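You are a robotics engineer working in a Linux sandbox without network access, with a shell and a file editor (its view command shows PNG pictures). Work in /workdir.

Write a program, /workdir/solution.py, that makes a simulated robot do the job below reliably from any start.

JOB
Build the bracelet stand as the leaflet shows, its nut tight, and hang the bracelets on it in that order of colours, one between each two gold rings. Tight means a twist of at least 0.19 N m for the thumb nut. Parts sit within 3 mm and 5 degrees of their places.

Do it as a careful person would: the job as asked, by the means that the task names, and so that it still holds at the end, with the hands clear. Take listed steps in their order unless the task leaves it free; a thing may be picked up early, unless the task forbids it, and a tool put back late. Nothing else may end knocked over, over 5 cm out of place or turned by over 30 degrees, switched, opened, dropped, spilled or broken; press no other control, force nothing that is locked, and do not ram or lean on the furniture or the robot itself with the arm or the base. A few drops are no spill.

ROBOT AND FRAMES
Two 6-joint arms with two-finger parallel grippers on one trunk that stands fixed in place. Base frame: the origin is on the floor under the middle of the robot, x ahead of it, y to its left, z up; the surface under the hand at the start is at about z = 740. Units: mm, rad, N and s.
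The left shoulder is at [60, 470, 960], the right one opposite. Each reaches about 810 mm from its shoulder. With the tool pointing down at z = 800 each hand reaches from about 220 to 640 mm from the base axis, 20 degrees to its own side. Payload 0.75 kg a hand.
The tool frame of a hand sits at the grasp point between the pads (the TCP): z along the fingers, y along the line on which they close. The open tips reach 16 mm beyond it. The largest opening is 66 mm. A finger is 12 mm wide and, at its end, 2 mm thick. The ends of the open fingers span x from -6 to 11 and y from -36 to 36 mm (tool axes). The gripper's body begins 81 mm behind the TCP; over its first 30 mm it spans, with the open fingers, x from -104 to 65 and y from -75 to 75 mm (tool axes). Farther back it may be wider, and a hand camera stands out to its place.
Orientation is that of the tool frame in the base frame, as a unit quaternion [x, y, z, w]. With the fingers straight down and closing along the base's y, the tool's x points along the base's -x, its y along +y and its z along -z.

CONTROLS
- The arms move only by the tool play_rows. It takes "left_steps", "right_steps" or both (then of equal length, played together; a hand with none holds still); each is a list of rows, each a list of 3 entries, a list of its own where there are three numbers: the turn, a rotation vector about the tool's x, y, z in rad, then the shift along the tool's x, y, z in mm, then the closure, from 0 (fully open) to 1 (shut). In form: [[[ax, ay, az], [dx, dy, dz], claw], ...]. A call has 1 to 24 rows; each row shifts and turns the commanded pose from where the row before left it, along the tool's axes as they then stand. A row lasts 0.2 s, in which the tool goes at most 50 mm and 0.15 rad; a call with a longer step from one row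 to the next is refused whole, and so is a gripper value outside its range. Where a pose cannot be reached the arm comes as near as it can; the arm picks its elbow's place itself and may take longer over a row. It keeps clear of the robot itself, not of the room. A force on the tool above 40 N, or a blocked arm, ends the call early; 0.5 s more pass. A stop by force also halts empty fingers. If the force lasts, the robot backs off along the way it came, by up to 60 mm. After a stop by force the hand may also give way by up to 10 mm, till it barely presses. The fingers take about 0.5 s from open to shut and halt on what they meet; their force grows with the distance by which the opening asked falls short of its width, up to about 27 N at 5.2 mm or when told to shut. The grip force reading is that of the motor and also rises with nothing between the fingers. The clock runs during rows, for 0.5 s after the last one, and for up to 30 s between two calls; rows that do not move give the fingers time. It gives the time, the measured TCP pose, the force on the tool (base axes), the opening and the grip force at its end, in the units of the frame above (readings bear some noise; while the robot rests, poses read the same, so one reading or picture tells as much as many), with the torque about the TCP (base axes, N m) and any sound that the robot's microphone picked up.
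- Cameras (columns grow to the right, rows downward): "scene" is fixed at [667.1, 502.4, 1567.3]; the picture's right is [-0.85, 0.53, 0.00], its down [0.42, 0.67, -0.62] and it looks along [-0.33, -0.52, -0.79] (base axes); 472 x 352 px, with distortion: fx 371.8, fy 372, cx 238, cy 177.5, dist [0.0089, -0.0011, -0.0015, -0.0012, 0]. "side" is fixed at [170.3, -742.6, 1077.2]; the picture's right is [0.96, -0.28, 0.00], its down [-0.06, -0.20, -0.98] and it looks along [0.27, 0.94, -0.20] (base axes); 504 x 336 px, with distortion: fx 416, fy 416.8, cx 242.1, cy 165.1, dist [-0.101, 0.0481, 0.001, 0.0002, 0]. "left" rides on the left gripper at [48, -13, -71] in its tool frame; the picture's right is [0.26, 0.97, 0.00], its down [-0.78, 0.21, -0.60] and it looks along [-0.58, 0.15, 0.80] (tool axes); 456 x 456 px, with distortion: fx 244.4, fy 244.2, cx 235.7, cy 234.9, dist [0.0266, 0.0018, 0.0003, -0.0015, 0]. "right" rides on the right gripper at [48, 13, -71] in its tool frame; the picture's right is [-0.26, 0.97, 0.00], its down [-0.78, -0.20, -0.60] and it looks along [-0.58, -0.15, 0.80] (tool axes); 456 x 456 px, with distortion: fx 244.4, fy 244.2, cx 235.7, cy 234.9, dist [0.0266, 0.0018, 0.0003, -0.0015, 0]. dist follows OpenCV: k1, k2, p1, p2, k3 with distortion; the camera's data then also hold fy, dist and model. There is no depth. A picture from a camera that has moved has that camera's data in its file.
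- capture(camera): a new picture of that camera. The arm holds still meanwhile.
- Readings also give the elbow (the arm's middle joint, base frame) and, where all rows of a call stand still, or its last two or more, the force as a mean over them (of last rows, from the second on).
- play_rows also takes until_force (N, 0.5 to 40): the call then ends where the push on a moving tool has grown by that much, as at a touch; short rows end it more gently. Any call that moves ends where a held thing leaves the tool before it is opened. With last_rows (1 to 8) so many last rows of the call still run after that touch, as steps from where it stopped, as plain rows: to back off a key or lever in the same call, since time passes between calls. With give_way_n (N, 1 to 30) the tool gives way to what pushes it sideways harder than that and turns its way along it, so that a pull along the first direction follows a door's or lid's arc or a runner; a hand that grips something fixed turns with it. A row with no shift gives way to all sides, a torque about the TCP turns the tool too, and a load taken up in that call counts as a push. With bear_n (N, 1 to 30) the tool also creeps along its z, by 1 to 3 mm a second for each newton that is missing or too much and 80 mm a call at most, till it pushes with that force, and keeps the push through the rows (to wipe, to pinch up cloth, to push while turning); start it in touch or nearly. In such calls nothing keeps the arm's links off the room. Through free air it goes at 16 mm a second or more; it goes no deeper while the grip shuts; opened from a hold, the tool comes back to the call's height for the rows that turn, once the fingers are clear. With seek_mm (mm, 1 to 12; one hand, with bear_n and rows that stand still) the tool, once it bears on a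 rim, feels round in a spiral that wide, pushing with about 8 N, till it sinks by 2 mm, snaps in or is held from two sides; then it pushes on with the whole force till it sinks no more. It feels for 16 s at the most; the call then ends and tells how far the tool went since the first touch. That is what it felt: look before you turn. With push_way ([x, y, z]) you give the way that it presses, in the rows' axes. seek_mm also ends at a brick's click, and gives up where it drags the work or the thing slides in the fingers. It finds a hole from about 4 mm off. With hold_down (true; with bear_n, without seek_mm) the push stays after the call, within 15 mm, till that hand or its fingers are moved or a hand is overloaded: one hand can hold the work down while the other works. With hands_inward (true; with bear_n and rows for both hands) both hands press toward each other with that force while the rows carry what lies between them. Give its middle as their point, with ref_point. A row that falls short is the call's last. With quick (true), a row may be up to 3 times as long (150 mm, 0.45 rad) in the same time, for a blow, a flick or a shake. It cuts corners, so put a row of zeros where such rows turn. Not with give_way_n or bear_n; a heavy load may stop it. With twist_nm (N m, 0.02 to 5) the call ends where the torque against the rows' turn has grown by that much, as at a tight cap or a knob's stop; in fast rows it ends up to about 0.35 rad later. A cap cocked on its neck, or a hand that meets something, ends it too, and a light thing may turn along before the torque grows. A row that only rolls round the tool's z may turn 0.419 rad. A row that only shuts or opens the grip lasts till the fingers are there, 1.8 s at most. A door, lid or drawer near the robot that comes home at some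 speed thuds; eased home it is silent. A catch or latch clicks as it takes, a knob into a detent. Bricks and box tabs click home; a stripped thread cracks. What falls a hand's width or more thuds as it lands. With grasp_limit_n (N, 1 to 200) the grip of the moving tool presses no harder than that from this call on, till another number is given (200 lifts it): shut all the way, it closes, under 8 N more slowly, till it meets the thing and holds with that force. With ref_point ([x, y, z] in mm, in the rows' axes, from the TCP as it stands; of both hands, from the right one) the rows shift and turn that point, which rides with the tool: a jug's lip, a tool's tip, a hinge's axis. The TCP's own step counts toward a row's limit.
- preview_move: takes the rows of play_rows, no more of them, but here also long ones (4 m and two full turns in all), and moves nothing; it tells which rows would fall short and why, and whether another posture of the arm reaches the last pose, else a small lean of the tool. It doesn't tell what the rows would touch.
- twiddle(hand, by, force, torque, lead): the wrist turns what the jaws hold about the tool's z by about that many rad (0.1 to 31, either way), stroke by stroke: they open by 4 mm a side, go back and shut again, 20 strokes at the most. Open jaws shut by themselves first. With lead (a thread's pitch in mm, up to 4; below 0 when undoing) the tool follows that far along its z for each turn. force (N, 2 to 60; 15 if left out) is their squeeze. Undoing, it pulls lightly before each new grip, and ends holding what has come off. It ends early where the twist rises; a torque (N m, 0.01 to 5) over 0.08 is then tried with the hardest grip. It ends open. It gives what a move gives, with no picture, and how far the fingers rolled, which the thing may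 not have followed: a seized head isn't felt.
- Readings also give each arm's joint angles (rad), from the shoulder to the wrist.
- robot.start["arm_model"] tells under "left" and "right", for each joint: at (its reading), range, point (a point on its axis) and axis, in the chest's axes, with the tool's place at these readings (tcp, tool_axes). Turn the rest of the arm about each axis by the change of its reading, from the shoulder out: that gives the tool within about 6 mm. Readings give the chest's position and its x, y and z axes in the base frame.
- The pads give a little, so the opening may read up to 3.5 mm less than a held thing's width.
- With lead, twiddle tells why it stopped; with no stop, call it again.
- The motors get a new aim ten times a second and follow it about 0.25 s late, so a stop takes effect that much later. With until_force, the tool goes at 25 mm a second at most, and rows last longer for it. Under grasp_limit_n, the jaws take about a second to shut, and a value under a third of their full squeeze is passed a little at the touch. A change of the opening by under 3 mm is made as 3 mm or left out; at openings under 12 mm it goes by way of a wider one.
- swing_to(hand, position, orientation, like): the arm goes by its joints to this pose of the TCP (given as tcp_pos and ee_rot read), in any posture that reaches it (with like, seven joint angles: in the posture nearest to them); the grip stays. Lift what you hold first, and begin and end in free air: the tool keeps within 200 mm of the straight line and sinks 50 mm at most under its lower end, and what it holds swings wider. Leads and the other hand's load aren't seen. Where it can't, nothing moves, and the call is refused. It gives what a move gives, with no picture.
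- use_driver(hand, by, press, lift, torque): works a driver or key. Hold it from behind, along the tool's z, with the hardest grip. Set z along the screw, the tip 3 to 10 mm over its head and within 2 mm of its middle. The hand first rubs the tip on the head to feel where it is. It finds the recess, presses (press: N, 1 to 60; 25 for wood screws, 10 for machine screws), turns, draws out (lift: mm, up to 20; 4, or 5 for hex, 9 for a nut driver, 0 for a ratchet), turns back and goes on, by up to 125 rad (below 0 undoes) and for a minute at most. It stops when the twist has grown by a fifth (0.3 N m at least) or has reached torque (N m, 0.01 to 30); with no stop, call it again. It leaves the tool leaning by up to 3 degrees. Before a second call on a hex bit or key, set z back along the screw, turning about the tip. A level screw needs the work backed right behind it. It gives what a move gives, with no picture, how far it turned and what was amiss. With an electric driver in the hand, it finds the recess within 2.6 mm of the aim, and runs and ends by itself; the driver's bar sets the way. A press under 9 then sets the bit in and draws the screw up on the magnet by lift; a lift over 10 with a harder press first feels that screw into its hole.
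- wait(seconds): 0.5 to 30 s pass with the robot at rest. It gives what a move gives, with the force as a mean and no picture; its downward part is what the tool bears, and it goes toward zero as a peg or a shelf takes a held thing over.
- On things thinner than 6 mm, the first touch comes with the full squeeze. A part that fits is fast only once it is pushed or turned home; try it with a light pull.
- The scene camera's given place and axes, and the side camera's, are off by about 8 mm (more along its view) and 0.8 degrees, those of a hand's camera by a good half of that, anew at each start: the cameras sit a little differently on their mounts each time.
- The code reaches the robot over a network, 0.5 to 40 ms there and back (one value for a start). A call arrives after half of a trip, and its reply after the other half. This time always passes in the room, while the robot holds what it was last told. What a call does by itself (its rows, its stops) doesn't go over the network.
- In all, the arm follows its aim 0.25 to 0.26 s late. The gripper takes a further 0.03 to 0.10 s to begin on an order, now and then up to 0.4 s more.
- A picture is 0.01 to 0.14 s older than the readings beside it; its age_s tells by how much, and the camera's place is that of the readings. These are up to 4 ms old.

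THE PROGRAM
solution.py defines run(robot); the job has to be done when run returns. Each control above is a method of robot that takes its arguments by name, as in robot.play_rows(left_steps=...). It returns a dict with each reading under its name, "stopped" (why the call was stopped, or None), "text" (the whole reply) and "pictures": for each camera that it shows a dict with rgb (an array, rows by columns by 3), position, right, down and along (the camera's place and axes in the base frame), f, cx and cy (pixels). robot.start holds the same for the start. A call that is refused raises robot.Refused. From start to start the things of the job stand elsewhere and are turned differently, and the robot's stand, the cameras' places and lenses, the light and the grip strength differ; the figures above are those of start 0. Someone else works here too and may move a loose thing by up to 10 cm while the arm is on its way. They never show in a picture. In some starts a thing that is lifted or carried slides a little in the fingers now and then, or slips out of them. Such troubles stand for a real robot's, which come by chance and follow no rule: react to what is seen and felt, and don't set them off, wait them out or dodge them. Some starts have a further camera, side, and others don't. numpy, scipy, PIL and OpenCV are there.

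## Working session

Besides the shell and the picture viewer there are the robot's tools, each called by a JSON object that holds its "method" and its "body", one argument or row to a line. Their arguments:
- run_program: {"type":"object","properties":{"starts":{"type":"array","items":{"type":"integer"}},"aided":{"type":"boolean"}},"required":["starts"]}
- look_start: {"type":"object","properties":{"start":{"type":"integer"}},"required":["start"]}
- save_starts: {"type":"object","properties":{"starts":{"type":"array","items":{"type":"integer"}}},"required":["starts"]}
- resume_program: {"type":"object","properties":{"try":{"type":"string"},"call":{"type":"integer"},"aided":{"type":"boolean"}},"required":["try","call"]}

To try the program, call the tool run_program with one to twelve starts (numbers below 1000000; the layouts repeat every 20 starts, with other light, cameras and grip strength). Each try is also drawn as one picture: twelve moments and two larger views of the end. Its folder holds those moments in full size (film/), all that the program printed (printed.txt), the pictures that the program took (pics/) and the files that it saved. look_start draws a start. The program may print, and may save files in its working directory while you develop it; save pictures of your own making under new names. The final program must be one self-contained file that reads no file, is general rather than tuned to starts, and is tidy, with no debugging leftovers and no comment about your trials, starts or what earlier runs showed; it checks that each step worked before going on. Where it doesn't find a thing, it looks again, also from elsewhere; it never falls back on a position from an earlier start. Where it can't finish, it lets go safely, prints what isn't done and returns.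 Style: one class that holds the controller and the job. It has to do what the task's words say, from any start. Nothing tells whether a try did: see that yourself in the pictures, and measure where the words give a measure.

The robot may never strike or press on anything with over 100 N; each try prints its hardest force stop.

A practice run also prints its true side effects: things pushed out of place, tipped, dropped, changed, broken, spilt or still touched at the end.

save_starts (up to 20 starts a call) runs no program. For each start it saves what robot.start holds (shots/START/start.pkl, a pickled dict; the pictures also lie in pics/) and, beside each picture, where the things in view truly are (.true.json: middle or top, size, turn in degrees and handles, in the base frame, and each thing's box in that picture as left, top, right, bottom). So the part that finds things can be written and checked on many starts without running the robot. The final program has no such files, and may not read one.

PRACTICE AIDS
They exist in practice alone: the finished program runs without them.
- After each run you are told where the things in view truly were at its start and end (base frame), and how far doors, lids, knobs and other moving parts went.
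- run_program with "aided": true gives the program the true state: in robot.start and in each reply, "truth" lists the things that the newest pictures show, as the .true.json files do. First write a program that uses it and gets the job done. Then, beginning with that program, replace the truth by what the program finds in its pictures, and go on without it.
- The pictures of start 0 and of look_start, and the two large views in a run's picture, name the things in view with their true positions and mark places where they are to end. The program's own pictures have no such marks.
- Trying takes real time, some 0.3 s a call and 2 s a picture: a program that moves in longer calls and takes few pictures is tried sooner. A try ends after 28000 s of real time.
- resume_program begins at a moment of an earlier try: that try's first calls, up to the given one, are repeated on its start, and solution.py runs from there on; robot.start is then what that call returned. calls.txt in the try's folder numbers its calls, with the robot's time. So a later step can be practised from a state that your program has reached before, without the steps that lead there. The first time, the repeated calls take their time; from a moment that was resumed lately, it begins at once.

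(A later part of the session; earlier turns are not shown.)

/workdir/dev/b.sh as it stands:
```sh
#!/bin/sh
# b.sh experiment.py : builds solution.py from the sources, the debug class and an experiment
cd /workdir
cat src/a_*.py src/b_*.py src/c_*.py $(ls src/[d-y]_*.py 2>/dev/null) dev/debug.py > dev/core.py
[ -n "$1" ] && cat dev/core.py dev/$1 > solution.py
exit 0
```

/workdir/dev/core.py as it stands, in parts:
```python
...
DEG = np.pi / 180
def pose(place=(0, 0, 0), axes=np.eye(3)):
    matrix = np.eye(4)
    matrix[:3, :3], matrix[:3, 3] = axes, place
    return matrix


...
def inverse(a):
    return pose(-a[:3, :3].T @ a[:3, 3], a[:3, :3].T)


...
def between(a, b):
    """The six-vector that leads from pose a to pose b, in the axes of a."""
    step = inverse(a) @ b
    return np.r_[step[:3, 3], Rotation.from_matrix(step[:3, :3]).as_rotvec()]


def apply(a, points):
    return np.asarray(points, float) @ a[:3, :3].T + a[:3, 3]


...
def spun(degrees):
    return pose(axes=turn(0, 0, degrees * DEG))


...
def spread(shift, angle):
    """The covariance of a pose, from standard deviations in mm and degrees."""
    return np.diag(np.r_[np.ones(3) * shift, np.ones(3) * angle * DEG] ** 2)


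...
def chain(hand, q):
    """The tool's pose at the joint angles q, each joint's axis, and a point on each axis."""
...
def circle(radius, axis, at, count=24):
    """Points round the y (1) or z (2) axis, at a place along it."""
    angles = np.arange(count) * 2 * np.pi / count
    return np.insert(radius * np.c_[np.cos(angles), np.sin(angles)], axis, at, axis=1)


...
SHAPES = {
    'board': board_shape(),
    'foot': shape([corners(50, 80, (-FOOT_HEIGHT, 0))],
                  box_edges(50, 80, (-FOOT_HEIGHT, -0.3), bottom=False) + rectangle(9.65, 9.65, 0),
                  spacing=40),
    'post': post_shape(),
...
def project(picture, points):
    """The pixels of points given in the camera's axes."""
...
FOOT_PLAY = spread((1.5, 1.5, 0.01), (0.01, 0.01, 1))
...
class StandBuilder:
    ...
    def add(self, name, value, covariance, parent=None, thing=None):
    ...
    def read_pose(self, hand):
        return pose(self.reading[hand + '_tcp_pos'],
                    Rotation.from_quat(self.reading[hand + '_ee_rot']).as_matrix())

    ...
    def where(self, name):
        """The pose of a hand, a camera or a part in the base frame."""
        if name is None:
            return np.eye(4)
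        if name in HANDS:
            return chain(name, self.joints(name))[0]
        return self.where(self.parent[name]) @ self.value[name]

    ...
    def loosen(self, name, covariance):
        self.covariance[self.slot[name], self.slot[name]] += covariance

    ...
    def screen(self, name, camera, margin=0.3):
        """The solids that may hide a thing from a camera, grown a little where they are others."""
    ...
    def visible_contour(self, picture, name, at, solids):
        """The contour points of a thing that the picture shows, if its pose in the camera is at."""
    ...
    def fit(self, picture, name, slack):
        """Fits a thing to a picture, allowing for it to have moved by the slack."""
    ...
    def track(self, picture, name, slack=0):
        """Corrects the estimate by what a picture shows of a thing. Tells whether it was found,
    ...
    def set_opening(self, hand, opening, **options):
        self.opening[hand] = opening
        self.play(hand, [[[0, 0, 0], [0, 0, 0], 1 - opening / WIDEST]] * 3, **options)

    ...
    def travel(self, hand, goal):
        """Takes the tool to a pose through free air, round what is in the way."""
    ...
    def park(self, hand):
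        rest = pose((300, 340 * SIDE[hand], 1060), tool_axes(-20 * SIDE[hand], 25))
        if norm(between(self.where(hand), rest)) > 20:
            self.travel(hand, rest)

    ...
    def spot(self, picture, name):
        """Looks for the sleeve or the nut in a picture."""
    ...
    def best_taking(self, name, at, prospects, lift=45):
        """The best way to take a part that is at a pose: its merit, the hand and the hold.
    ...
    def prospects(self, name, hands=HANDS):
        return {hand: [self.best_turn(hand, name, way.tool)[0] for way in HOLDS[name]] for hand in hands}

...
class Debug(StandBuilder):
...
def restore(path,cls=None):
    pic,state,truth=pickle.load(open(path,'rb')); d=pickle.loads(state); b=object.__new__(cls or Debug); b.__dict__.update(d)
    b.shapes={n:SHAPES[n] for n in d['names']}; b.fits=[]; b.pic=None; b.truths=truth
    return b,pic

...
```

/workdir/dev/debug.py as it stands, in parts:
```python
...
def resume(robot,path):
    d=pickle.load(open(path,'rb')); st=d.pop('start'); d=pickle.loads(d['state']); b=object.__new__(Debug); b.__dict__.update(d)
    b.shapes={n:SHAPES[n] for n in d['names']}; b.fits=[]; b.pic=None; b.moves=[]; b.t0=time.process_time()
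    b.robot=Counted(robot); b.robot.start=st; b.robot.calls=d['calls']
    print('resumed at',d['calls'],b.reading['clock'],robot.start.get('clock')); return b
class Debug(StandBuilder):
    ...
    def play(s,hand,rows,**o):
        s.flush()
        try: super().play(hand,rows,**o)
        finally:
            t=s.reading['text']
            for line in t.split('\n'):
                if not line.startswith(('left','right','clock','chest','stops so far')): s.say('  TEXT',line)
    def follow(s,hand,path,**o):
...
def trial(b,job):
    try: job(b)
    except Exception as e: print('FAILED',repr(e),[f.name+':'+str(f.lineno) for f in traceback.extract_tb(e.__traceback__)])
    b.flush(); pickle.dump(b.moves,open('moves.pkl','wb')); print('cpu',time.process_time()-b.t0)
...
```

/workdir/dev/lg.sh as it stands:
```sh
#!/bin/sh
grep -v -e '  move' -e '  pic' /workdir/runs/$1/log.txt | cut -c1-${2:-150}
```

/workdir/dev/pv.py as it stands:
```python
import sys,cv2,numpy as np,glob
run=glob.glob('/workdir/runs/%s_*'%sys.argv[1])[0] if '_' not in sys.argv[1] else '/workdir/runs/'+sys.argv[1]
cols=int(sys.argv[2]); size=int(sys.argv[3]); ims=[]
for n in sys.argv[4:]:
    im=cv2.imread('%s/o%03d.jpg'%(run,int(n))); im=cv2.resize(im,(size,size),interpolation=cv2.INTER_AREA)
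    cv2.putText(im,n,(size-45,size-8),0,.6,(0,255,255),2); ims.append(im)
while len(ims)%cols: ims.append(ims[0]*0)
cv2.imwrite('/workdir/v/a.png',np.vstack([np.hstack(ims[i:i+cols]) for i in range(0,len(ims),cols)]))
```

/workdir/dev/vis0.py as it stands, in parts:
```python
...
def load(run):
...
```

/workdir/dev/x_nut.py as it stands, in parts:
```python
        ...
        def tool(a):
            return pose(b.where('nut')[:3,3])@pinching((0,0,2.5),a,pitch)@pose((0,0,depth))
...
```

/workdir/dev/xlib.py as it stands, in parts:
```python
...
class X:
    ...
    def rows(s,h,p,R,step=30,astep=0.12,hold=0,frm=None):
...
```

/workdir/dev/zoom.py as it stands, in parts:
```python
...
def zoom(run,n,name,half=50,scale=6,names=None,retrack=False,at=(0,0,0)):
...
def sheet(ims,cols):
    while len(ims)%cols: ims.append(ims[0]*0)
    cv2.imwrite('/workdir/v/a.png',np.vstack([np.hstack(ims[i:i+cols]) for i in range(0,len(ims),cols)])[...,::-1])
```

```bash
cd /workdir; cat > dev/x_prev.py <<'E'
def run(robot):
    b=Debug(robot); hand='left'
    def prev(qs):
        aim=b.read_pose(hand); rows=[]
        for q in qs:
            g=chain(hand,np.array(q))[0]; s=between(aim,g); rows.append([s[3:].tolist(),s[:3].tolist(),0]); aim=g
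        r=robot.preview_move(left_steps=rows); print({k:v for k,v in r.items()})
    prev([(-.82,.35,2.46,2.05,.75,-2.79)])
    prev([(-.96,.17,2.57,-1.32,-.76,.48)])
    prev([(-.82,.35,2.0,1.0,.75,-1.79),(-.82,.35,2.2,2.05,.75,-2.79),(-.82,.35,2.3,2.05,.75,-2.79),(-.82,.35,2.4,2.05,.75,-2.79),(-.82,.35,2.46,2.05,.75,-2.79)])
    prev([(-.82,.35,2.0,0,.75,0),(-.82,.35,2.2,0,.75,0),(-.82,.35,2.4,0,.75,0),(-.82,.35,2.6,0,.75,0)])
    prev([(-.82,.35,1.5,0,.75,0)])
E
dev/b.sh x_prev.py
```

```text
(no output)
```

{"method": "run_program", "body": {
  "starts": [3]
}}

```text
start 3: the program ran to its end; ended at 0 s after 5 calls; force stops 0; side effects: none; picture: runs/031_start3/film.png
truly, at the start (base frame, mm): square post middle [538.0, -175.0, 846.0], turned -90.0 degrees; square sleeve middle [521.0, 312.0, 760.0], turned 178.0 degrees; velvet bar middle [330.0, 35.0, 780.0], turned -90.0 degrees; bead bracelet middle [427.0, 230.0, 792.0], turned -172.0 degrees; bead bracelet middle [427.0, -210.0, 792.0], turned -172.0 degrees; bead bracelet middle [427.0, -110.0, 792.0], turned -172.0 degrees; bead bracelet middle [427.0, 280.0, 792.0], turned -172.0 degrees; bead bracelet middle [427.0, 180.0, 792.0], turned -172.0 degrees; bead bracelet middle [427.0, -160.0, 792.0], turned -172.0 degrees; thumb nut middle [535.0, 260.0, 760.0], turned 90.0 degrees; bracelet board middle [435.0, 35.0, 761.0], turned -90.0 degrees; marble foot middle [495.0, 35.0, 765.0], turned -90.0 degrees; bracelet stand leaflet middle [712.0, -48.0, 873.0], turned -84.0 degrees
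truly, at the end (base frame, mm): square post middle [538.0, -175.0, 846.0], turned -90.0 degrees; square sleeve middle [521.0, 312.0, 760.0], turned 178.0 degrees; velvet bar middle [330.0, 35.0, 780.0], turned -90.0 degrees; bead bracelet middle [427.0, 230.0, 792.0], turned -172.0 degrees; bead bracelet middle [427.0, -210.0, 792.0], turned -172.0 degrees; bead bracelet middle [427.0, -110.0, 792.0], turned -172.0 degrees; bead bracelet middle [427.0, 280.0, 792.0], turned -172.0 degrees; bead bracelet middle [427.0, 180.0, 792.0], turned -172.0 degrees; bead bracelet middle [427.0, -160.0, 792.0], turned -172.0 degrees; thumb nut middle [535.0, 260.0, 760.0], turned 90.0 degrees; bracelet board middle [435.0, 35.0, 761.0], turned -90.0 degrees; marble foot middle [495.0, 35.0, 765.0], turned -90.0 degrees; bracelet stand leaflet middle [712.0, -48.0, 873.0], turned -84.0 degrees
{'stopped': None, 'text': 'every row is in reach', 'every row is in reach': '', 'pictures': {}}
{'stopped': None, 'text': 'every row is in reach', 'every row is in reach': '', 'pictures': {}}
{'stopped': None, 'text': 'every row is in reach', 'every row is in reach': '', 'pictures': {}}
{'stopped': None, 'text': "left hand would fall short: row 3, 4 (row 3: the arm would meet the robot's body; short by 43.0 mm and 0.087 rad; no clear posture reaches the last pose from here)", 'left hand would fall short': "row 3, 4 (row 3: the arm would meet the robot's body; short by 43.0 mm and 0.087 rad; no clear posture reaches the last pose from here)", 'pictures': {}}
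{'stopped': None, 'text': 'every row is in reach', 'every row is in reach': '', 'pictures': {}}
```

```bash
cd /workdir; python - <<'E'
p='dev/debug.py'; s=open(p).read()
s=s.replace("""if not line.startswith(('left','right','clock','chest','stops so far')):""","""if not line.startswith(('left_','right_','clock','chest','stops so far','left joints allow','right joints allow')):""")
open(p,'w').write(s)
E
cat > dev/x_r.py <<'E'
def run(robot):
    b=resume(robot,'/workdir/runs/030_start3/nut.mark'); b.loud=True
    def job(b):
        name='green'
        merit, hand, way = b.best_taking(name, b.where(name), b.prospects(name), 45)
        b.park('right'); b.set_opening(hand,way.opening)
        old=b.robot.r.play_rows
        class W:
            def __getattr__(s,n): return getattr(robot,n)
            def play_rows(s,**k):
                print('PREV',robot.preview_move(left_steps=k['left_steps'])['text'])
                r=robot.play_rows(**k); print(len(k['left_steps']),r['stopped'],r['left_joint angles']); return r
        b.robot.r=W()
        f=b.follow
        def follow(hand,path,**o):
            print((np.array(path)*100).round()); return f(hand,path,**o)
        b.follow=follow
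        b.travel(hand,b.where(name)@way.tool@pose((0,0,-55)))
    trial(b,job)
E
dev/b.sh x_r.py
```

```text
(no output)
```

{"method": "resume_program", "body": {
  "try": "030_start3",
  "call": 358
}}

```text
start 3: the program ran to its end; ended at 676 s after 6 calls; force stops 0; side effects: none; picture: runs/032_start3/film.png
truly, at the start (base frame, mm): square post middle [538.0, -175.0, 846.0], turned -90.0 degrees; square sleeve middle [521.0, 312.0, 760.0], turned 178.0 degrees; velvet bar middle [330.0, 35.0, 780.0], turned -90.0 degrees; bead bracelet middle [427.0, 230.0, 792.0], turned -172.0 degrees; bead bracelet middle [427.0, -210.0, 792.0], turned -172.0 degrees; bead bracelet middle [427.0, -110.0, 792.0], turned -172.0 degrees; bead bracelet middle [427.0, 280.0, 792.0], turned -172.0 degrees; bead bracelet middle [427.0, 180.0, 792.0], turned -172.0 degrees; bead bracelet middle [427.0, -160.0, 792.0], turned -172.0 degrees; thumb nut middle [535.0, 260.0, 760.0], turned 90.0 degrees; bracelet board middle [435.0, 35.0, 761.0], turned -90.0 degrees; marble foot middle [495.0, 35.0, 765.0], turned -90.0 degrees; bracelet stand leaflet middle [712.0, -48.0, 873.0], turned -84.0 degrees
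truly, at the end (base frame, mm): square post middle [492.0, 38.0, 851.0], turned -90.0 degrees; square sleeve middle [494.0, 36.0, 786.0], turned -90.0 degrees; velvet bar middle [490.0, 40.0, 913.0], turned -90.0 degrees; bead bracelet middle [427.0, 229.0, 792.0], turned 90.0 degrees; bead bracelet middle [427.0, -211.0, 792.0], turned 90.0 degrees; bead bracelet middle [427.0, -111.0, 792.0], turned 90.0 degrees; bead bracelet middle [427.0, 279.0, 792.0], turned 90.0 degrees; bead bracelet middle [427.0, 179.0, 792.0], turned 90.0 degrees; bead bracelet middle [427.0, -161.0, 792.0], turned 90.0 degrees; thumb nut middle [489.0, 41.0, 941.0], turned 120.0 degrees; bracelet board middle [435.0, 35.0, 761.0], turned -90.0 degrees; marble foot middle [495.0, 35.0, 765.0], turned -90.0 degrees; bracelet stand leaflet middle [712.0, -48.0, 873.0], turned -84.0 degrees
resumed at 358 663.3 663.3
[[-104.   46.  143.   88.   90. -145.]
 [-104.   46.  145.   85.   87. -142.]
 [-104.   45.  148.   79.   83. -137.]
 [-104.   44.  152.   72.   77. -130.]
 [-103.   43.  157.   62.   69. -122.]
 [-103.   41.  163.   51.   61. -112.]
 [-103.   40.  168.   40.   53. -102.]
 [-102.   38.  174.   29.   44.  -93.]
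 [-102.   37.  180.   18.   36.  -83.]
 [-102.   36.  185.    7.   28.  -73.]
 [-101.   34.  191.   -3.   20.  -64.]
 [-101.   33.  197.  -14.   11.  -54.]
 [-101.   31.  202.  -25.    3.  -44.]
 [-100.   30.  208.  -36.   -5.  -34.]
 [-100.   28.  214.  -47.  -14.  -25.]
 [-100.   27.  219.  -58.  -22.  -15.]
 [ -99.   25.  225.  -69.  -30.   -5.]
 [ -99.   24.  231.  -80.  -39.    4.]
 [ -98.   22.  237.  -91.  -47.   14.]
 [ -98.   21.  242. -102.  -55.   24.]
 [ -98.   20.  247. -111.  -63.   32.]
 [ -98.   19.  251. -119.  -69.   39.]
 [ -97.   18.  254. -125.  -73.   44.]
 [ -97.   17.  256. -128.  -76.   47.]
 [ -97.   17.  257. -129.  -76.   48.]]
PREV every row is in reach
24 None [0.991, 0.288, 0.0, 2.059, -0.031, 0.024, 0.768]
[ 675.0]   TEXT left hand out of reach, approached as far as the arm can: row 14 (row 14: the arm can't take that pose from this posture; short by 10.0 mm and 0.052 rad)
PREV every row is in reach
3 None [0.986, 0.288, 0.0, 2.063, -0.108, 0.028, 0.836]
cpu 1.7859042009999997
```

```bash
cd /workdir; python - <<'E'
import pickle,glob,re,numpy as np
for s in range(20):
    d=pickle.load(open(f'shots/{s}/start.pkl','rb')); print(s,d['left_joint angles'],d['right_joint angles'], d['chest position'], list(d['pictures']))
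import collections
st=collections.defaultdict(list)
for r in ('030_start3','030_start16','030_start0','030_start1'):
    for l in open(f'runs/{r}/log.txt'):
        if ' pic ' not in l: continue
        t=float(l[1:7]); n=l.split('pic')[1].split()[0]
        if r=='030_start3' and t>695 or r=='030_start1' and t>203: continue
        for m in re.finditer(r'(\w+):([\d.]+)/(\d+)/',l): st[m[1]].append((float(m[2]),int(m[3]),r[4:],n))
for k,v in st.items():
    a=np.array([x[0] for x in v]); print(k,len(v),np.percentile(a,[0,2,10,50,90]).round(2),[x for x in sorted(v)[:8] if x[0]<.5])
E
```

```text
0 [1.056, 0.269, 0.0, 1.194, 0.0, 1.696, 1.052] [0.902, 0.262, 0.0, 1.4, 0.0, 1.499, 0.897] [-0.0, 0.1, 960.0] ['scene', 'right', 'left', 'side']
1 [1.066, 0.351, 0.0, 1.129, 0.002, 1.677, 1.063] [0.906, 0.278, 0.0, 1.241, 0.002, 1.641, 0.899] [-0.1, 0.0, 959.9] ['scene', 'right', 'left', 'side']
2 [0.92, 0.353, 0.0, 1.292, 0.003, 1.513, 0.916] [0.867, 0.052, 0.0, 1.37, 0.0, 1.733, 0.864] [0.1, 0.0, 959.9] ['scene', 'right', 'left', 'side']
3 [0.922, 0.361, 0.0, 1.216, 0.0, 1.581, 0.918] [0.876, 0.119, 0.0, 1.422, 0.002, 1.616, 0.871] [0.1, 0.1, 959.9] ['scene', 'right', 'left', 'side']
4 [0.937, 0.429, 0.0, 1.271, -0.002, 1.461, 0.932] [0.51, 0.199, 0.0, 1.428, 0.0, 1.529, 0.506] [0.2, 0.1, 959.9] ['scene', 'right', 'left', 'side']
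5 [0.909, 0.305, 0.0, 1.197, 0.0, 1.656, 0.906] [0.712, 0.134, 0.0, 1.464, 0.0, 1.559, 0.703] [0.0, -0.1, 960.0] ['scene', 'right', 'left', 'side']
6 [0.901, 0.262, 0.0, 1.419, 0.0, 1.477, 0.897] [0.887, 0.175, 0.0, 1.361, 0.0, 1.623, 0.883] [0.1, 0.1, 960.0] ['scene', 'right', 'left', 'side']
7 [0.59, 0.234, 0.0, 1.492, 0.0, 1.431, 0.585] [0.927, 0.382, 0.0, 1.096, 0.0, 1.681, 0.922] [-0.0, -0.1, 959.9] ['scene', 'right', 'left', 'side']
8 [0.916, 0.337, 0.0, 1.197, 0.002, 1.627, 0.913] [0.672, 0.265, 0.0, 1.445, -0.002, 1.447, 0.667] [0.2, 0.1, 960.1] ['scene', 'right', 'left', 'side']
9 [0.752, 0.311, 0.0, 1.452, 0.003, 1.396, 0.749] [1.045, 0.155, 0.0, 1.307, 0.0, 1.695, 1.042] [0.1, -0.1, 959.9] ['scene', 'right', 'left', 'side']
10 [0.937, 0.431, 0.0, 1.183, 0.002, 1.548, 0.932] [0.901, 0.251, 0.0, 1.34, 0.0, 1.569, 0.897] [0.0, 0.2, 960.0] ['scene', 'right', 'left', 'side']
11 [0.93, 0.398, 0.0, 1.176, 0.002, 1.587, 0.925] [0.749, 0.276, 0.0, 1.398, 0.002, 1.485, 0.742] [-0.1, 0.0, 960.0] ['scene', 'right', 'left', 'side']
12 [0.901, 0.264, 0.0, 1.414, 0.0, 1.482, 0.897] [0.653, 0.199, 0.0, 1.477, 0.0, 1.484, 0.648] [-0.1, -0.1, 960.0] ['scene', 'right', 'left', 'side']
13 [1.047, 0.195, 0.0, 1.234, -0.002, 1.728, 1.042] [1.047, 0.168, 0.0, 1.339, 0.003, 1.655, 1.04] [0.0, -0.0, 960.3] ['scene', 'right', 'left', 'side']
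14 [0.899, 0.244, 0.0, 1.319, 0.002, 1.595, 0.894] [0.876, 0.112, 0.0, 1.456, 0.0, 1.59, 0.871] [0.2, 0.1, 960.0] ['scene', 'right', 'left', 'side']
15 [0.918, 0.342, 0.0, 1.283, 0.0, 1.532, 0.915] [1.049, 0.209, 0.0, 1.223, 0.0, 1.723, 1.044] [0.1, 0.1, 959.9] ['scene', 'right', 'left', 'side']
16 [0.892, 0.209, 0.0, 1.361, -0.002, 1.587, 0.888] [-0.81, 0.035, 0.0, 1.471, -0.003, 1.665, -0.808] [-0.0, -0.1, 959.9] ['scene', 'right', 'left', 'side']
17 [0.897, 0.239, 0.0, 1.426, 0.0, 1.492, 0.892] [0.871, 0.079, 0.0, 1.34, -0.002, 1.74, 0.866] [0.1, 0.1, 960.1] ['scene', 'right', 'left', 'side']
18 [0.894, 0.227, 0.0, 1.292, 0.002, 1.639, 0.89] [0.785, 0.417, 0.0, 1.29, 0.002, 1.454, 0.778] [0.1, 0.0, 960.0] ['scene', 'right', 'left', 'side']
19 [1.058, 0.295, 0.0, 1.18, 0.002, 1.682, 1.054] [0.59, 0.22, 0.0, 1.473, 0.0, 1.464, 0.585] [0.1, 0.2, 960.0] ['scene', 'right', 'left', 'side']
board 358 [0.26 0.44 0.58 0.8  0.95] [(0.26, 3, 'start16', '166'), (0.26, 3, 'start16', '166'), (0.39, 13, 'start16', '72'), (0.43, 25, 'start3', '24'), (0.44, 17, 'start16', '62'), (0.44, 17, 'start16', '66'), (0.44, 18, 'start16', '60'), (0.44, 30, 'start0', '28')]
foot 249 [0.55 0.66 0.77 0.89 0.98] []
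post 299 [0.41 0.46 0.61 0.72 0.84] [(0.41, 12, 'start3', '93'), (0.42, 12, 'start3', '94'), (0.42, 43, 'start3', '55'), (0.44, 37, 'start3', '35'), (0.46, 13, 'start3', '96'), (0.46, 38, 'start3', '36'), (0.46, 40, 'start3', '38'), (0.47, 14, 'start3', '98')]
sleeve 97 [0.24 0.32 0.55 0.66 0.76] [(0.24, 20, 'start1', '49'), (0.26, 22, 'start1', '47'), (0.32, 23, 'start1', '51')]
bar 191 [0.42 0.49 0.52 0.57 0.64] [(0.42, 76, 'start3', '67'), (0.46, 131, 'start3', '99'), (0.47, 37, 'start16', '111'), (0.47, 81, 'start16', '104'), (0.49, 77, 'start16', '118')]
nut 136 [0.41 0.45 0.51 0.6  0.7 ] [(0.41, 15, 'start16', '157'), (0.43, 18, 'start16', '137'), (0.44, 30, 'start16', '115'), (0.45, 17, 'start16', '146'), (0.45, 20, 'start3', '106'), (0.46, 19, 'start3', '112'), (0.47, 28, 'start16', '159'), (0.48, 19, 'start16', '127')]
```

```bash
cd /workdir; dev/lg.sh 030_start16 150 | head -48; dev/lg.sh 030_start0 150 | head -20
```

```text
[   0.0] FOUND board [550.98, 26.18, 751.97, 0.0, 0.0, 0.13] [(2.73, 0.66, 113, [590.0, -10.0, 752.0]), (2.72, 0.66, 112, [590.0, 40.0, 752.0])]
[  33.6] FOUND nut [100.55, 224.84, 8.01, 0.0, -0.17, -0.04] [(1.52, 0.54, 32, [100.0, 225.0, 8.0]), (0.77, 0.36, 12, [217.0, -102.0, -4.0])]
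[  42.0] FOUND sleeve [-163.78, -1.82, -4.03, -0.05, -0.11, 63.1] [(1.8, 0.59, 41, [-164.0, 0.0, -4.0]), (1.77, 0.58, 40, [-164.0, 0.0, -4.0])]
[  42.0] HUES [234.   2. 121.  44. 266.  19.] [[68.5, 74.0, 125.0], [159.0, 66.5, 63.5], [86.0, 128.0, 87.0], [195.0, 161.0, 68.75], [127.0, 96.5, 167
[  42.0] MARK survey call 19
[  42.0] PICK post right 7.2 [ 5.6  5.5 -6.2] [103.0, -210.0, 2.0, 0.0, 0.0, 0.0]
[  67.8] TURN post right 13.1 width 24.6
[  80.9] OBSERVER True [550.1  86.9 854.7] [ 5.6 -5.9 -5.9]
[  84.8] HOVER post [-1.21, 0.35, 0.72, 0.1, 0.44, -0.24]
[  89.8] PECK post [-0.68, 0.33, -4.12, 0.69, -0.89, -0.13]
[  92.5] SEAT post [-0.76, -0.1, -21.4, 0.17, 0.08, -0.35]
[  97.3] LEFT post [-0.34, 0.07, -21.23, 0.0, 0.03, -0.36]
[  97.3] MARK post call 58
[ 110.4] FOUND sleeve [-163.59, -2.91, -4.08, 0.03, -0.0, 61.44] [(1.73, 0.54, 47, [-161.0, -6.0, -4.0]), (1.7, 0.54, 47, [-161.0, -6.0, -4.0])]
[ 110.4] PICK sleeve left 7.8 [ 6.9 -3.8 -6.2] [-163.59, -2.91, -4.08, 0.03, -0.0, 61.44]
[ 128.0] TURN sleeve left 10.4 width 31.3
[ 146.7] OBSERVER True [603.2 -56.3 959.7] [ 1.7  9.4 -3. ]
[ 161.7] HOVER sleeve [-0.64, -0.64, 142.32, 1.03, -0.68, 86.23]
[ 166.7] PECK sleeve [1.83, -1.61, 144.25, 0.48, -0.08, 93.53]
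[ 179.7] HOVER sleeve [0.23, 0.56, 145.62, 0.19, -0.16, 89.88]
[ 184.7] PECK sleeve [0.26, -0.2, 137.89, -0.28, -0.23, 89.66]
[ 197.7] SEAT sleeve [0.28, -0.36, 29.59, 0.5, 0.32, 89.99]
[ 203.3] LEFT sleeve [0.9, -0.12, 28.06, 0.77, 0.64, 91.14]
[ 203.3] MARK sleeve call 141
[ 203.3] PICK bar left 2.7 [ 6.4 -0.1 -7.7] [-105.0, -0.0, 28.0, 0.0, 0.0, 0.0]
[ 240.5] TURN bar left 8.8 width 39.1
[ 256.8] OBSERVER True [478.7 -43.4 974.9] [ 9.4  3.2 -1.5]
[ 263.5] HOVER bar [-0.73, 0.02, 198.36, 0.03, -0.25, -0.1]
[ 268.5] PECK bar [-0.24, -0.51, 189.22, 0.12, 0.05, -0.38]
[ 275.3] SEAT bar [-0.11, -0.54, 155.85, -0.46, -0.13, -0.12]
[ 280.7] LEFT bar [-0.57, -0.52, 155.34, 0.11, 0.16, -0.22]
[ 280.7] MARK bar call 194
[ 299.8] FOUND nut [100.29, 225.12, 8.07, -0.19, -0.49, -5.89] [(1.77, 0.55, 48, [100.0, 225.0, 8.0])]
[ 299.8] PICK nut left 8.1 [ 1.3 -8.2 -5.6] [100.29, 225.12, 8.07, -0.19, -0.49, -5.89]
[ 321.7] TURN nut left 14.9 width 25.8
[ 342.7] OBSERVER True [574.6 -99.4 997.7] [ 3.3  8.8 -3.5]
[ 349.3] HOVER nut [0.89, 0.32, 42.06, 0.03, -0.02, 74.78]
[ 354.2] PECK nut [-0.62, 0.29, 33.9, -0.35, 0.08, 73.59]
[ 360.7] STROKE 10 -85 56
[ 360.7] TROUBLE nut a place is out of reach ['screw_on:1547', 'swing:1529', 'trace:975']
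[ 360.7] MARK trouble_nut0 call 238
[ 366.7] PICK nut left 15.6 [ 8.3 -0.2 -5.6] [60.45, 1.48, 194.46, -0.54, 0.06, -0.4]
[ 391.6] TURN nut left 15.2 width 25.3
[ 401.4] OBSERVER True [ 572.6 -101.   993.3] [ 3.3  8.7 -3.5]
[ 407.9] STROKE 5 -80 50
[ 407.9] TROUBLE nut a place is out of reach ['screw_on:1547', 'swing:1529', 'trace:975']
[ 407.9] MARK trouble_nut1 call 264
[ 413.8] PICK nut left 15.6 [ 8.3 -0.2 -5.6] [60.36, -0.43, 194.66, 0.05, 0.09, -0.82]
[   0.0] FOUND board [456.99, 46.09, 751.87, -0.0, -0.0, 0.63] [(3.68, 0.73, 222, [590.0, -10.0, 752.0]), (3.67, 0.73, 221, [440.0, 90.0, 752.0])]
[  20.1] FOUND sleeve [27.58, 290.4, 7.96, 0.01, -0.01, 54.58] [(2.84, 0.8, 67, [34.0, 300.0, 8.0]), (2.83, 0.8, 68, [34.0, 300.0, 8.0])]
[  29.8] FOUND nut [98.64, 224.66, 7.98, -0.01, -0.04, -1.31] [(1.83, 0.63, 35, [97.0, 225.0, 8.0])]
[  33.6] HUES [227. 356. 151.  49. 260.  24.] [[58.0, 80.0, 161.0], [150.0, 69.0, 75.0], [87.0, 152.0, 121.0], [200.0, 178.0, 85.0], [148.0, 115.0, 21
[  33.6] MARK survey call 15
[  33.6] PICK post right 12.6 [ 0.   8.8 -4.7] [103.0, -210.0, 2.0, 0.0, 0.0, 0.0]
[  59.9] TURN post right 14.4 width 17.1
[  71.0] OBSERVER True [453.6  64.7 864.1] [ 6.6 -2.4 -7.2]
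[  79.8] HOVER post [0.31, 0.32, 4.42, -0.09, 0.16, -0.04]
[  84.7] PECK post [0.33, 1.43, -2.86, -0.12, -0.24, -0.0]
[  87.3] SEAT post [0.49, 1.32, -18.3, 0.01, 0.04, 0.18]
[  92.1] LEFT post [0.02, 0.24, -19.97, -0.01, -0.02, 0.14]
[  92.1] MARK post call 59
[ 110.3] FOUND sleeve [29.69, 287.31, -3.96, -0.02, 0.01, 41.23] [(1.86, 0.58, 48, [28.0, 294.0, -4.0]), (1.84, 0.58, 48, [28.0, 294.0, -4.0])]
[ 110.3] TROUBLE sleeve the sleeve lies where no hand can take it ['mount:1467', 'bring:1446', 'fetch:1405', 'pick_up:1353']
[ 110.3] MARK trouble_sleeve0 call 65
[ 121.7] FOUND sleeve [29.73, 287.32, -3.97, -0.02, 0.01, 41.31] [(1.86, 0.58, 48, [28.0, 294.0, -4.0]), (1.84, 0.58, 48, [28.0, 294.0, -4.0])]
[ 121.7] TROUBLE sleeve the sleeve lies where no hand can take it ['mount:1467', 'bring:1446', 'fetch:1405', 'pick_up:1353']
[ 121.7] MARK trouble_sleeve1 call 71
[ 132.4] FOUND sleeve [29.77, 287.23, -3.98, -0.0, -0.01, 41.49] [(1.84, 0.58, 48, [28.0, 291.0, -4.0]), (1.83, 0.57, 48, [28.0, 291.0, -4.0])]
```

```bash
cd /workdir; grep -n -e FOUND -e 'pic.*sleeve' runs/030_start0/log.txt | cut -c1-150 | head; cat dev/zoom.py; cat dev/g2.py
```

```text
1:[   0.0] FOUND board [456.99, 46.09, 751.87, -0.0, -0.0, 0.63] [(3.68, 0.73, 222, [590.0, -10.0, 752.0]), (3.67, 0.73, 221, [440.0, 90.0, 752.0])]
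9:[  20.1] FOUND sleeve [27.58, 290.4, 7.96, 0.01, -0.01, 54.58] [(2.84, 0.8, 67, [34.0, 300.0, 8.0]), (2.83, 0.8, 68, [34.0, 300.0, 8.0])]
14:[  29.8] FOUND nut [98.64, 224.66, 7.98, -0.01, -0.04, -1.31] [(1.83, 0.63, 35, [97.0, 225.0, 8.0])]
70:[ 110.3] FOUND sleeve [29.69, 287.31, -3.96, -0.02, 0.01, 41.23] [(1.86, 0.58, 48, [28.0, 294.0, -4.0]), (1.84, 0.58, 48, [28.0, 294.0, -4.0])]
77:[ 121.7] FOUND sleeve [29.73, 287.32, -3.97, -0.02, 0.01, 41.31] [(1.86, 0.58, 48, [28.0, 294.0, -4.0]), (1.84, 0.58, 48, [28.0, 294.0, -4.0])]
84:[ 132.4] FOUND sleeve [29.77, 287.23, -3.98, -0.0, -0.01, 41.49] [(1.84, 0.58, 48, [28.0, 291.0, -4.0]), (1.83, 0.57, 48, [28.0, 291.0, -4.0])]
91:[ 143.4] FOUND sleeve [29.74, 287.36, -3.97, -0.03, -0.01, 41.25] [(1.86, 0.58, 48, [28.0, 294.0, -4.0]), (1.84, 0.58, 48, [28.0, 294.0, -4.0])]
98:[ 154.2] FOUND sleeve [29.78, 287.33, -3.97, -0.02, -0.0, 41.28] [(1.85, 0.58, 48, [28.0, 294.0, -4.0]), (1.83, 0.57, 48, [28.0, 294.0, -4.0])]
import sys,glob
exec(open('/workdir/dev/core.py').read())
def zoom(run,n,name,half=50,scale=6,names=None,retrack=False,at=(0,0,0)):
    b,pic=restore(glob.glob('/workdir/runs/%s*/p%03d.pkl'%(run,n))[0]); cam=pic['camera']
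    out=[]
    b.track(pic,'board')
    for m in names or [name]:
        b.fits=[]; b.track(pic,m,spread(2,2*80/b.shapes[m].size)); out+=['%s %.2f/%d'%(m,f.share,f.count) for _,f in b.fits if f]
    c=project(pic,apply(b.relative(name,cam)[0],at)).round().astype(int)
    im=cv2.copyMakeBorder(pic['rgb'],200,200,200,200,0)[200+c[1]-half:200+c[1]+half,200+c[0]-half:200+c[0]+half]
    im=cv2.resize(im,None,fx=scale,fy=scale,interpolation=cv2.INTER_CUBIC)
    for m in names or [name]:
        A=b.relative(m,cam)[0]; P=b.visible_contour(pic,m,A,b.screen(m,cam))[0]
        for u in (project(pic,apply(A,P))-c+half+.5)*scale-.5: cv2.circle(im,(int(round(u[0])),int(round(u[1]))),1,(0,255,0),-1)
    cv2.putText(im,'%d '%n+' '.join(out),(4,16),0,.5,(255,0,255),1); return im
def sheet(ims,cols):
    while len(ims)%cols: ims.append(ims[0]*0)
    cv2.imwrite('/workdir/v/a.png',np.vstack([np.hstack(ims[i:i+cols]) for i in range(0,len(ims),cols)])[...,::-1])
import sys,glob,time
exec(open('/workdir/dev/core.py').read())
for run in sys.argv[1:]:
  for p in sorted(glob.glob('/workdir/runs/%s*/p0*.pkl'%run)):
    b,pic=restore(p)
    if 'board' not in b.shapes: continue
    b.track(pic,'board'); b.track(pic,'foot')
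    T={o['name']:o for o in b.truths or []}
    t=time.time(); sp=b.gold_spots(pic,'nut'); out=[]
    for n in('sleeve','nut'):
        ok=b.spot(pic,n); out.append((n,ok,np.round(b.P(n,'board')).tolist() if ok else None,b.dbg[:2]))
    print(p[-22:],pic['camera'],[(int(a),int(c)) for a,c in sp],'%.1f'%(time.time()-t))
    for o in out: 
        if o[3]: print('     ',o)
```

```bash
cd /workdir; sed -n '7,11p;68,72p' runs/030_start0/log.txt | cut -c1-150; python dev/pv.py 030_start0 2 640 4 26
```

```text
[  20.1]   move l 17 [411. 254. 960.] e [-10.  -3.   1.  -2.  -3.  -9.] [-2.2 -3.9  0.8] F [-4.0, 1.9, -1.0]
[  20.1]   pic 4 left  board:0.68/153/4,4 foot:0.88/57/7,7
[  20.1] FOUND sleeve [27.58, 290.4, 7.96, 0.01, -0.01, 54.58] [(2.84, 0.8, 67, [34.0, 300.0, 8.0]), (2.83, 0.8, 68, [34.0, 300.0, 8.0])]
[  25.9]   move r 20 [ 390. -162.  956.] e [ 5. -2.  2. -3.  1.  7.] [-1.7  0.8  0.3] F [-3.8, -3.5, -0.2]
[  25.9]   pic 5 right board:0.59/199/1,1 foot:0.89/76/1,1
[ 110.3]   move l 8 [449. 352. 956.] e [ 4.  4.  3.  4.  3. -4.] [-0.6  2.7 -2.4] F [0.2, 1.1, -4.0]
[ 110.3]   pic 33 left  board:0.83/123/6,6 foot:0.93/28/1,1
[ 110.3] FOUND sleeve [29.69, 287.31, -3.96, -0.02, 0.01, 41.23] [(1.86, 0.58, 48, [28.0, 294.0, -4.0]), (1.84, 0.58, 48, [28.0, 294.0, -4.0])]
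[ 110.3] TROUBLE sleeve the sleeve lies where no hand can take it ['mount:1467', 'bring:1446', 'fetch:1405', 'pick_up:1353']
[ 110.3] MARK trouble_sleeve0 call 65
```

View /workdir/v/a.png

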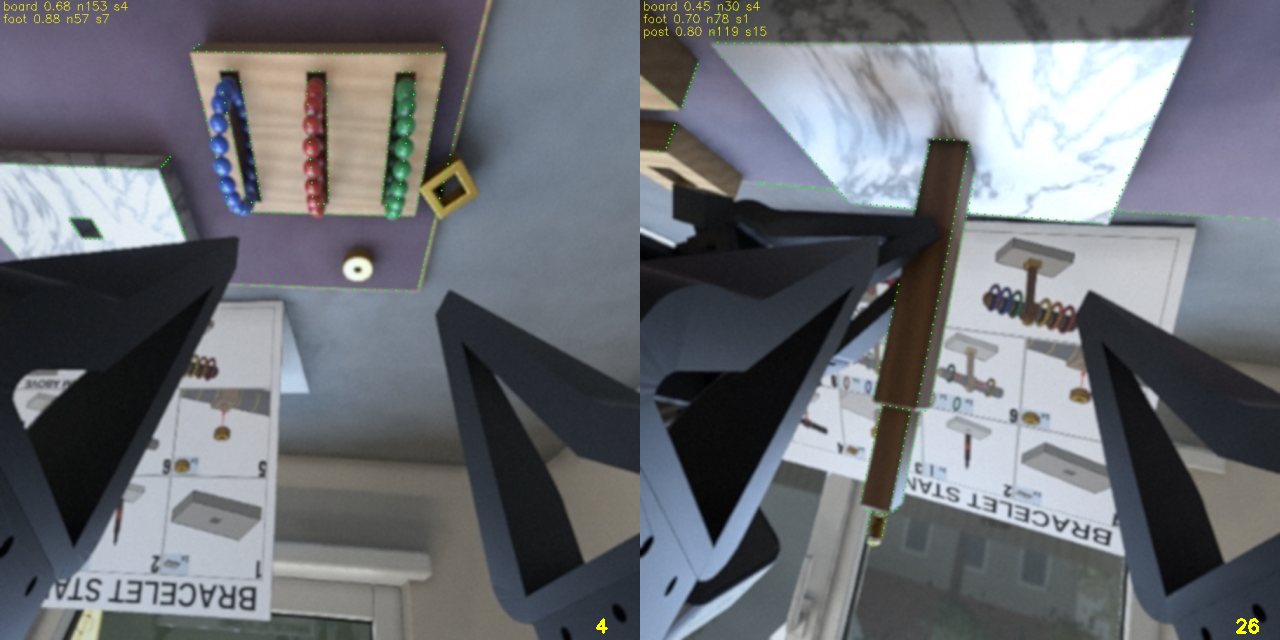

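```bash
cd /workdir; cat > dev/g3.py <<'E'
import sys
exec(open('/workdir/dev/zoom.py').read())
ims=[]
for run,n in (('030_start0',4),('030_start0',33)):
    b,pic=restore(f'/workdir/runs/{run}/p%03d.pkl'%n); b.track(pic,'board'); print(b.P('board',None))
    b.spot(pic,'sleeve'); print(b.dbg); print(b.P('sleeve','board'))
    for z,yaw in ((8,41),(-4,41)):
        b.add('sleeve',pose((26,289,z))@spun(yaw),spread((5,5,.4),(.4,.4,7)),'board',SHAPES['sleeve'])
        f=b.fit(pic,'sleeve',0); print(z,f.share,f.count,between(np.eye(4),inverse(b.where('board'))@b.where(pic['camera'])@f.pose)/[1,1,1,DEG,DEG,DEG])
        A=f.pose; cam=pic['camera']; half=45; scale=6
        c=project(pic,A[:3,3]).round().astype(int)
        im=cv2.copyMakeBorder(pic['rgb'],200,200,200,200,0)[200+c[1]-half:200+c[1]+half,200+c[0]-half:200+c[0]+half]
        im=cv2.resize(im,None,fx=scale,fy=scale,interpolation=cv2.INTER_CUBIC)
        P=b.visible_contour(pic,'sleeve',A,b.screen('sleeve',cam))[0]
        for u in (project(pic,apply(A,P))-c+half+.5)*scale-.5: cv2.circle(im,(int(round(u[0])),int(round(u[1]))),1,(0,255,0),-1)
        ims.append(im)
sheet(ims,2)
E
dev/b.sh; cd v; python ../dev/g3.py
```

```text
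[440.4, 34.96, 751.97, -0.01, 0.0, 0.03]
[(2.84, 0.81, 67, [37.0, 300.0, 8.0]), (2.84, 0.8, 67, [37.0, 300.0, 8.0]), (2.84, 0.8, 67, [37.0, 300.0, 8.0]), (2.83, 0.8, 67, [37.0, 300.0, 8.0]), (2.62, 0.76, 63, [37.0, 300.0, 4.0]), (2.38, 0.71, 57, [37.0, 300.0, -4.0]), (2.38, 0.71, 57, [37.0, 300.0, -4.0]), (2.38, 0.71, 57, [37.0, 300.0, -4.0]), (2.36, 0.71, 56, [37.0, 300.0, -4.0]), (1.61, 0.53, 40, [37.0, 300.0, 4.0]), (1.25, 0.42, 38, [37.0, 300.0, 4.0]), (0.61, 0.25, 19, [37.0, 300.0, 4.0]), (0.56, 0.24, 17, [37.0, 300.0, 8.0]), (0.38, 0.18, 12, [37.0, 300.0, -4.0]), (0.34, 0.15, 14, [37.0, 300.0, 4.0])]
[26.58, 290.46, 7.97, -0.16, -0.3, 40.03]
8 0.8103845905649387 66.45153642632498 [ 26.  289.9   9.3  -0.2  -0.4  39.9]
-4 0.6763336917125141 54.10669533700113 [ 28.7 291.6   3.8   0.1  -0.5  40. ]
[437.94, 33.96, 751.68, -0.06, 0.01, -0.11]
[(1.85, 0.58, 48, [28.0, 294.0, -4.0]), (1.83, 0.57, 48, [28.0, 294.0, -4.0]), (1.83, 0.57, 48, [28.0, 294.0, -4.0]), (1.83, 0.57, 48, [28.0, 294.0, -4.0]), (1.66, 0.52, 49, [28.0, 294.0, 4.0]), (1.63, 0.5, 51, [28.0, 294.0, 4.0]), (1.53, 0.49, 46, [28.0, 294.0, 4.0]), (1.47, 0.47, 44, [28.0, 294.0, 8.0]), (1.45, 0.47, 43, [28.0, 294.0, 8.0]), (1.43, 0.46, 43, [28.0, 294.0, 4.0]), (1.42, 0.46, 43, [28.0, 294.0, 8.0]), (1.35, 0.44, 41, [28.0, 294.0, 8.0]), (0.53, 0.22, 20, [28.0, 294.0, 4.0]), (0.45, 0.2, 15, [28.0, 294.0, 8.0]), (0.36, 0.17, 12, [28.0, 294.0, -4.0])]
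[29.74, 287.31, -3.96, -0.02, 0.01, 41.22]
8 0.46305379914038514 43.06400332005582 [ 26.3 288.7   7.3   0.    0.   42.8]
-4 0.5748795892727043 48.28988549890716 [ 29.5 287.5  -3.1  -0.1  -0.1  41.5]
```

View /workdir/v/a.png

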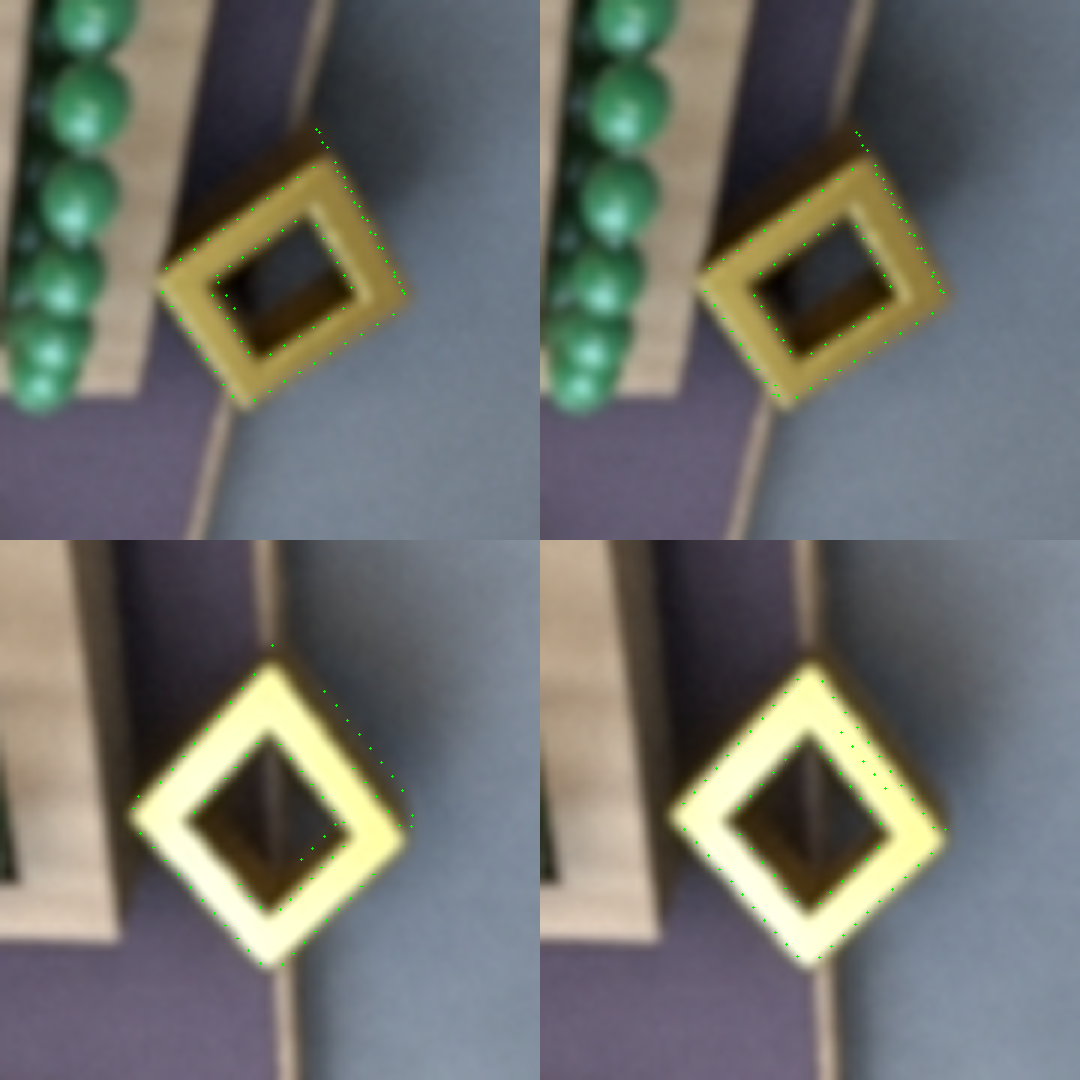

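```bash
cd /workdir; cat > dev/g4.py <<'E'
import sys
exec(open('/workdir/dev/core.py').read())
for n in list(range(149,165)):
    b,pic=restore(f'/workdir/runs/030_start3/p%03d.pkl'%n); b.track(pic,'board'); b.track(pic,'foot',FOOT_PLAY)
    b.loosen('bar',spread(3,3))
    f=b.fit(pic,'bar',0); print(n,pic['camera'],b.reading['clock'],round(f.share,2),between(np.eye(4),inverse(b.where('foot'))@b.where(pic['camera'])@f.pose)/[1,1,1,DEG,DEG,DEG])
E
cd v; python ../dev/g4.py; cd ..; sed -n 328,346p runs/030_start3/log.txt | cut -c1-170
```

```text
149 right camera 609.4 0.52 [ -0.2  -1.1 135.2   0.1   2.8   0.2]
150 left camera 609.4 0.54 [  0.9   0.6 134.    0.1   0.5   0.3]
151 right camera 623.7 0.52 [  0.1  -0.9 135.    0.1   0.2   0.7]
152 left camera 623.7 0.55 [  0.5  -0.  134.8   0.    0.4   0.8]
153 right camera 639.0 0.51 [ -3.2  -0.8 135.1   0.1  -0.4   0.8]
154 left camera 639.0 0.57 [ -2.6   0.5 133.9   0.2  -0.8   0.8]
155 left camera 641.1 0.59 [ -2.3   0.2 134.4   0.1  -0.9   0.9]
156 left camera 642.9 0.55 [ -2.5   0.4 135.6  -0.   -0.9   1. ]
157 right camera 650.5 0.52 [  0.1  -1.1 135.    0.1  -0.2   0.1]
158 left camera 650.5 0.56 [  1.5   0.6 133.8   0.1   0.4   0.3]
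159 left camera 652.5 0.57 [  1.2   0.4 134.5   0.1   0.5   0.3]
160 left camera 654.2 0.55 [  1.3   0.6 134.3   0.1   0.5   0.3]
161 left camera 658.0 0.68 [ -6.    5.5 135.1  -2.   -2.2  -0.2]
162 right camera 658.0 0.53 [ -6.8   4.3 135.2  -2.   -1.2  -0.3]
163 left camera 676.1 0.63 [ -3.7   4.6 134.9  -2.6  -2.6  -1.1]
164 left camera 679.0 0.63 [ -3.6   4.6 134.8  -2.7  -2.3  -0.9]
[ 641.1]   move l 4 [486.  31. 953.] e [ -1.  11. -29.   2.  11.   6.] [ 0.6 -1.7  2.7] F [4.4, -5.9, -1.5]
[ 641.1]   pic 155 left  board:0.93/54/2,2 bar:0.59/158/1,1 nut:0.63/42/7,7
[ 642.9]   move l 3 [485.  32. 951.] e [ -1.   5. -12.  -0.  10.   0.] [-0.5 -0.1  0.6] F [7.6, -13.5, -0.9]
[ 642.9]   pic 156 left  board:0.90/53/1,1 bar:0.55/140/5,5 nut:0.63/42/8,8
[ 646.7]   TEXT stopped in row 6 (left hand): the torque grew by the amount asked; the commanded pose is now the measured one
[ 646.7] stroke [-0.6, -0.04, 27.76] [-1.68, 0.08, 135.02, -0.01, -0.59, 0.6] 25.1 [-0.12, -0.13, -0.14] True
[ 650.5]   move l 4 [488.  32. 951.] e [ -1.  20. -35.   8.  19.  15.] [ 1.  -0.4  0. ] F [-6.1, 9.9, -2.9]
[ 650.5]   pic 157 right board:0.85/58/8,8 foot:0.95/19/1,1 bar:0.53/130/1,1 post:0.66/43/0,0 nut:0.68/19/5,5
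[ 650.5]   pic 158 left  board:0.94/54/0,0 bar:0.55/147/3,3 nut:0.66/43/5,5
[ 652.5]   move l 3 [491.  32. 953.] e [  1.  10. -27.   2.  11.  14.] [ 1.5 -0.6  2.6] F [7.1, -12.2, -0.2]
[ 652.5]   pic 159 left  board:0.94/53/0,0 bar:0.57/159/1,1 nut:0.61/40/6,6
[ 654.2]   move l 3 [490.  33. 950.] e [  1.   9. -16.   2.   9.   6.] [ 0.7  0.3 -0.2] F [7.0, -13.4, -0.2]
[ 654.2]   pic 160 left  board:0.95/54/0,0 bar:0.54/144/1,1 nut:0.67/44/5,5
[ 658.0]   move l 7 [487.  41. 951.] e [  5. -20.  31.  -2.  -7. -36.] [-1.8  6.4  0.2] F [6.2, -8.4, 0.3]
[ 658.0]   pic 161 left  bar:0.67/134/16,16 nut:0.68/45/6,6
[ 658.0]   pic 162 right board:0.83/56/8,8 foot:0.96/21/1,1 bar:0.53/148/2,2 post:0.63/41/2,2 nut:0.66/9/3,3
[ 658.0] SKEW -0.20130397143665846
[ 663.3]   move l 9 [449.  49. 976.] e [ -2. -15.  32.  -1.  -9. -20.] [-4.7  3.8 -3.5] F [4.6, -7.1, -1.7]
[ 663.3] MARK nut call 358
```

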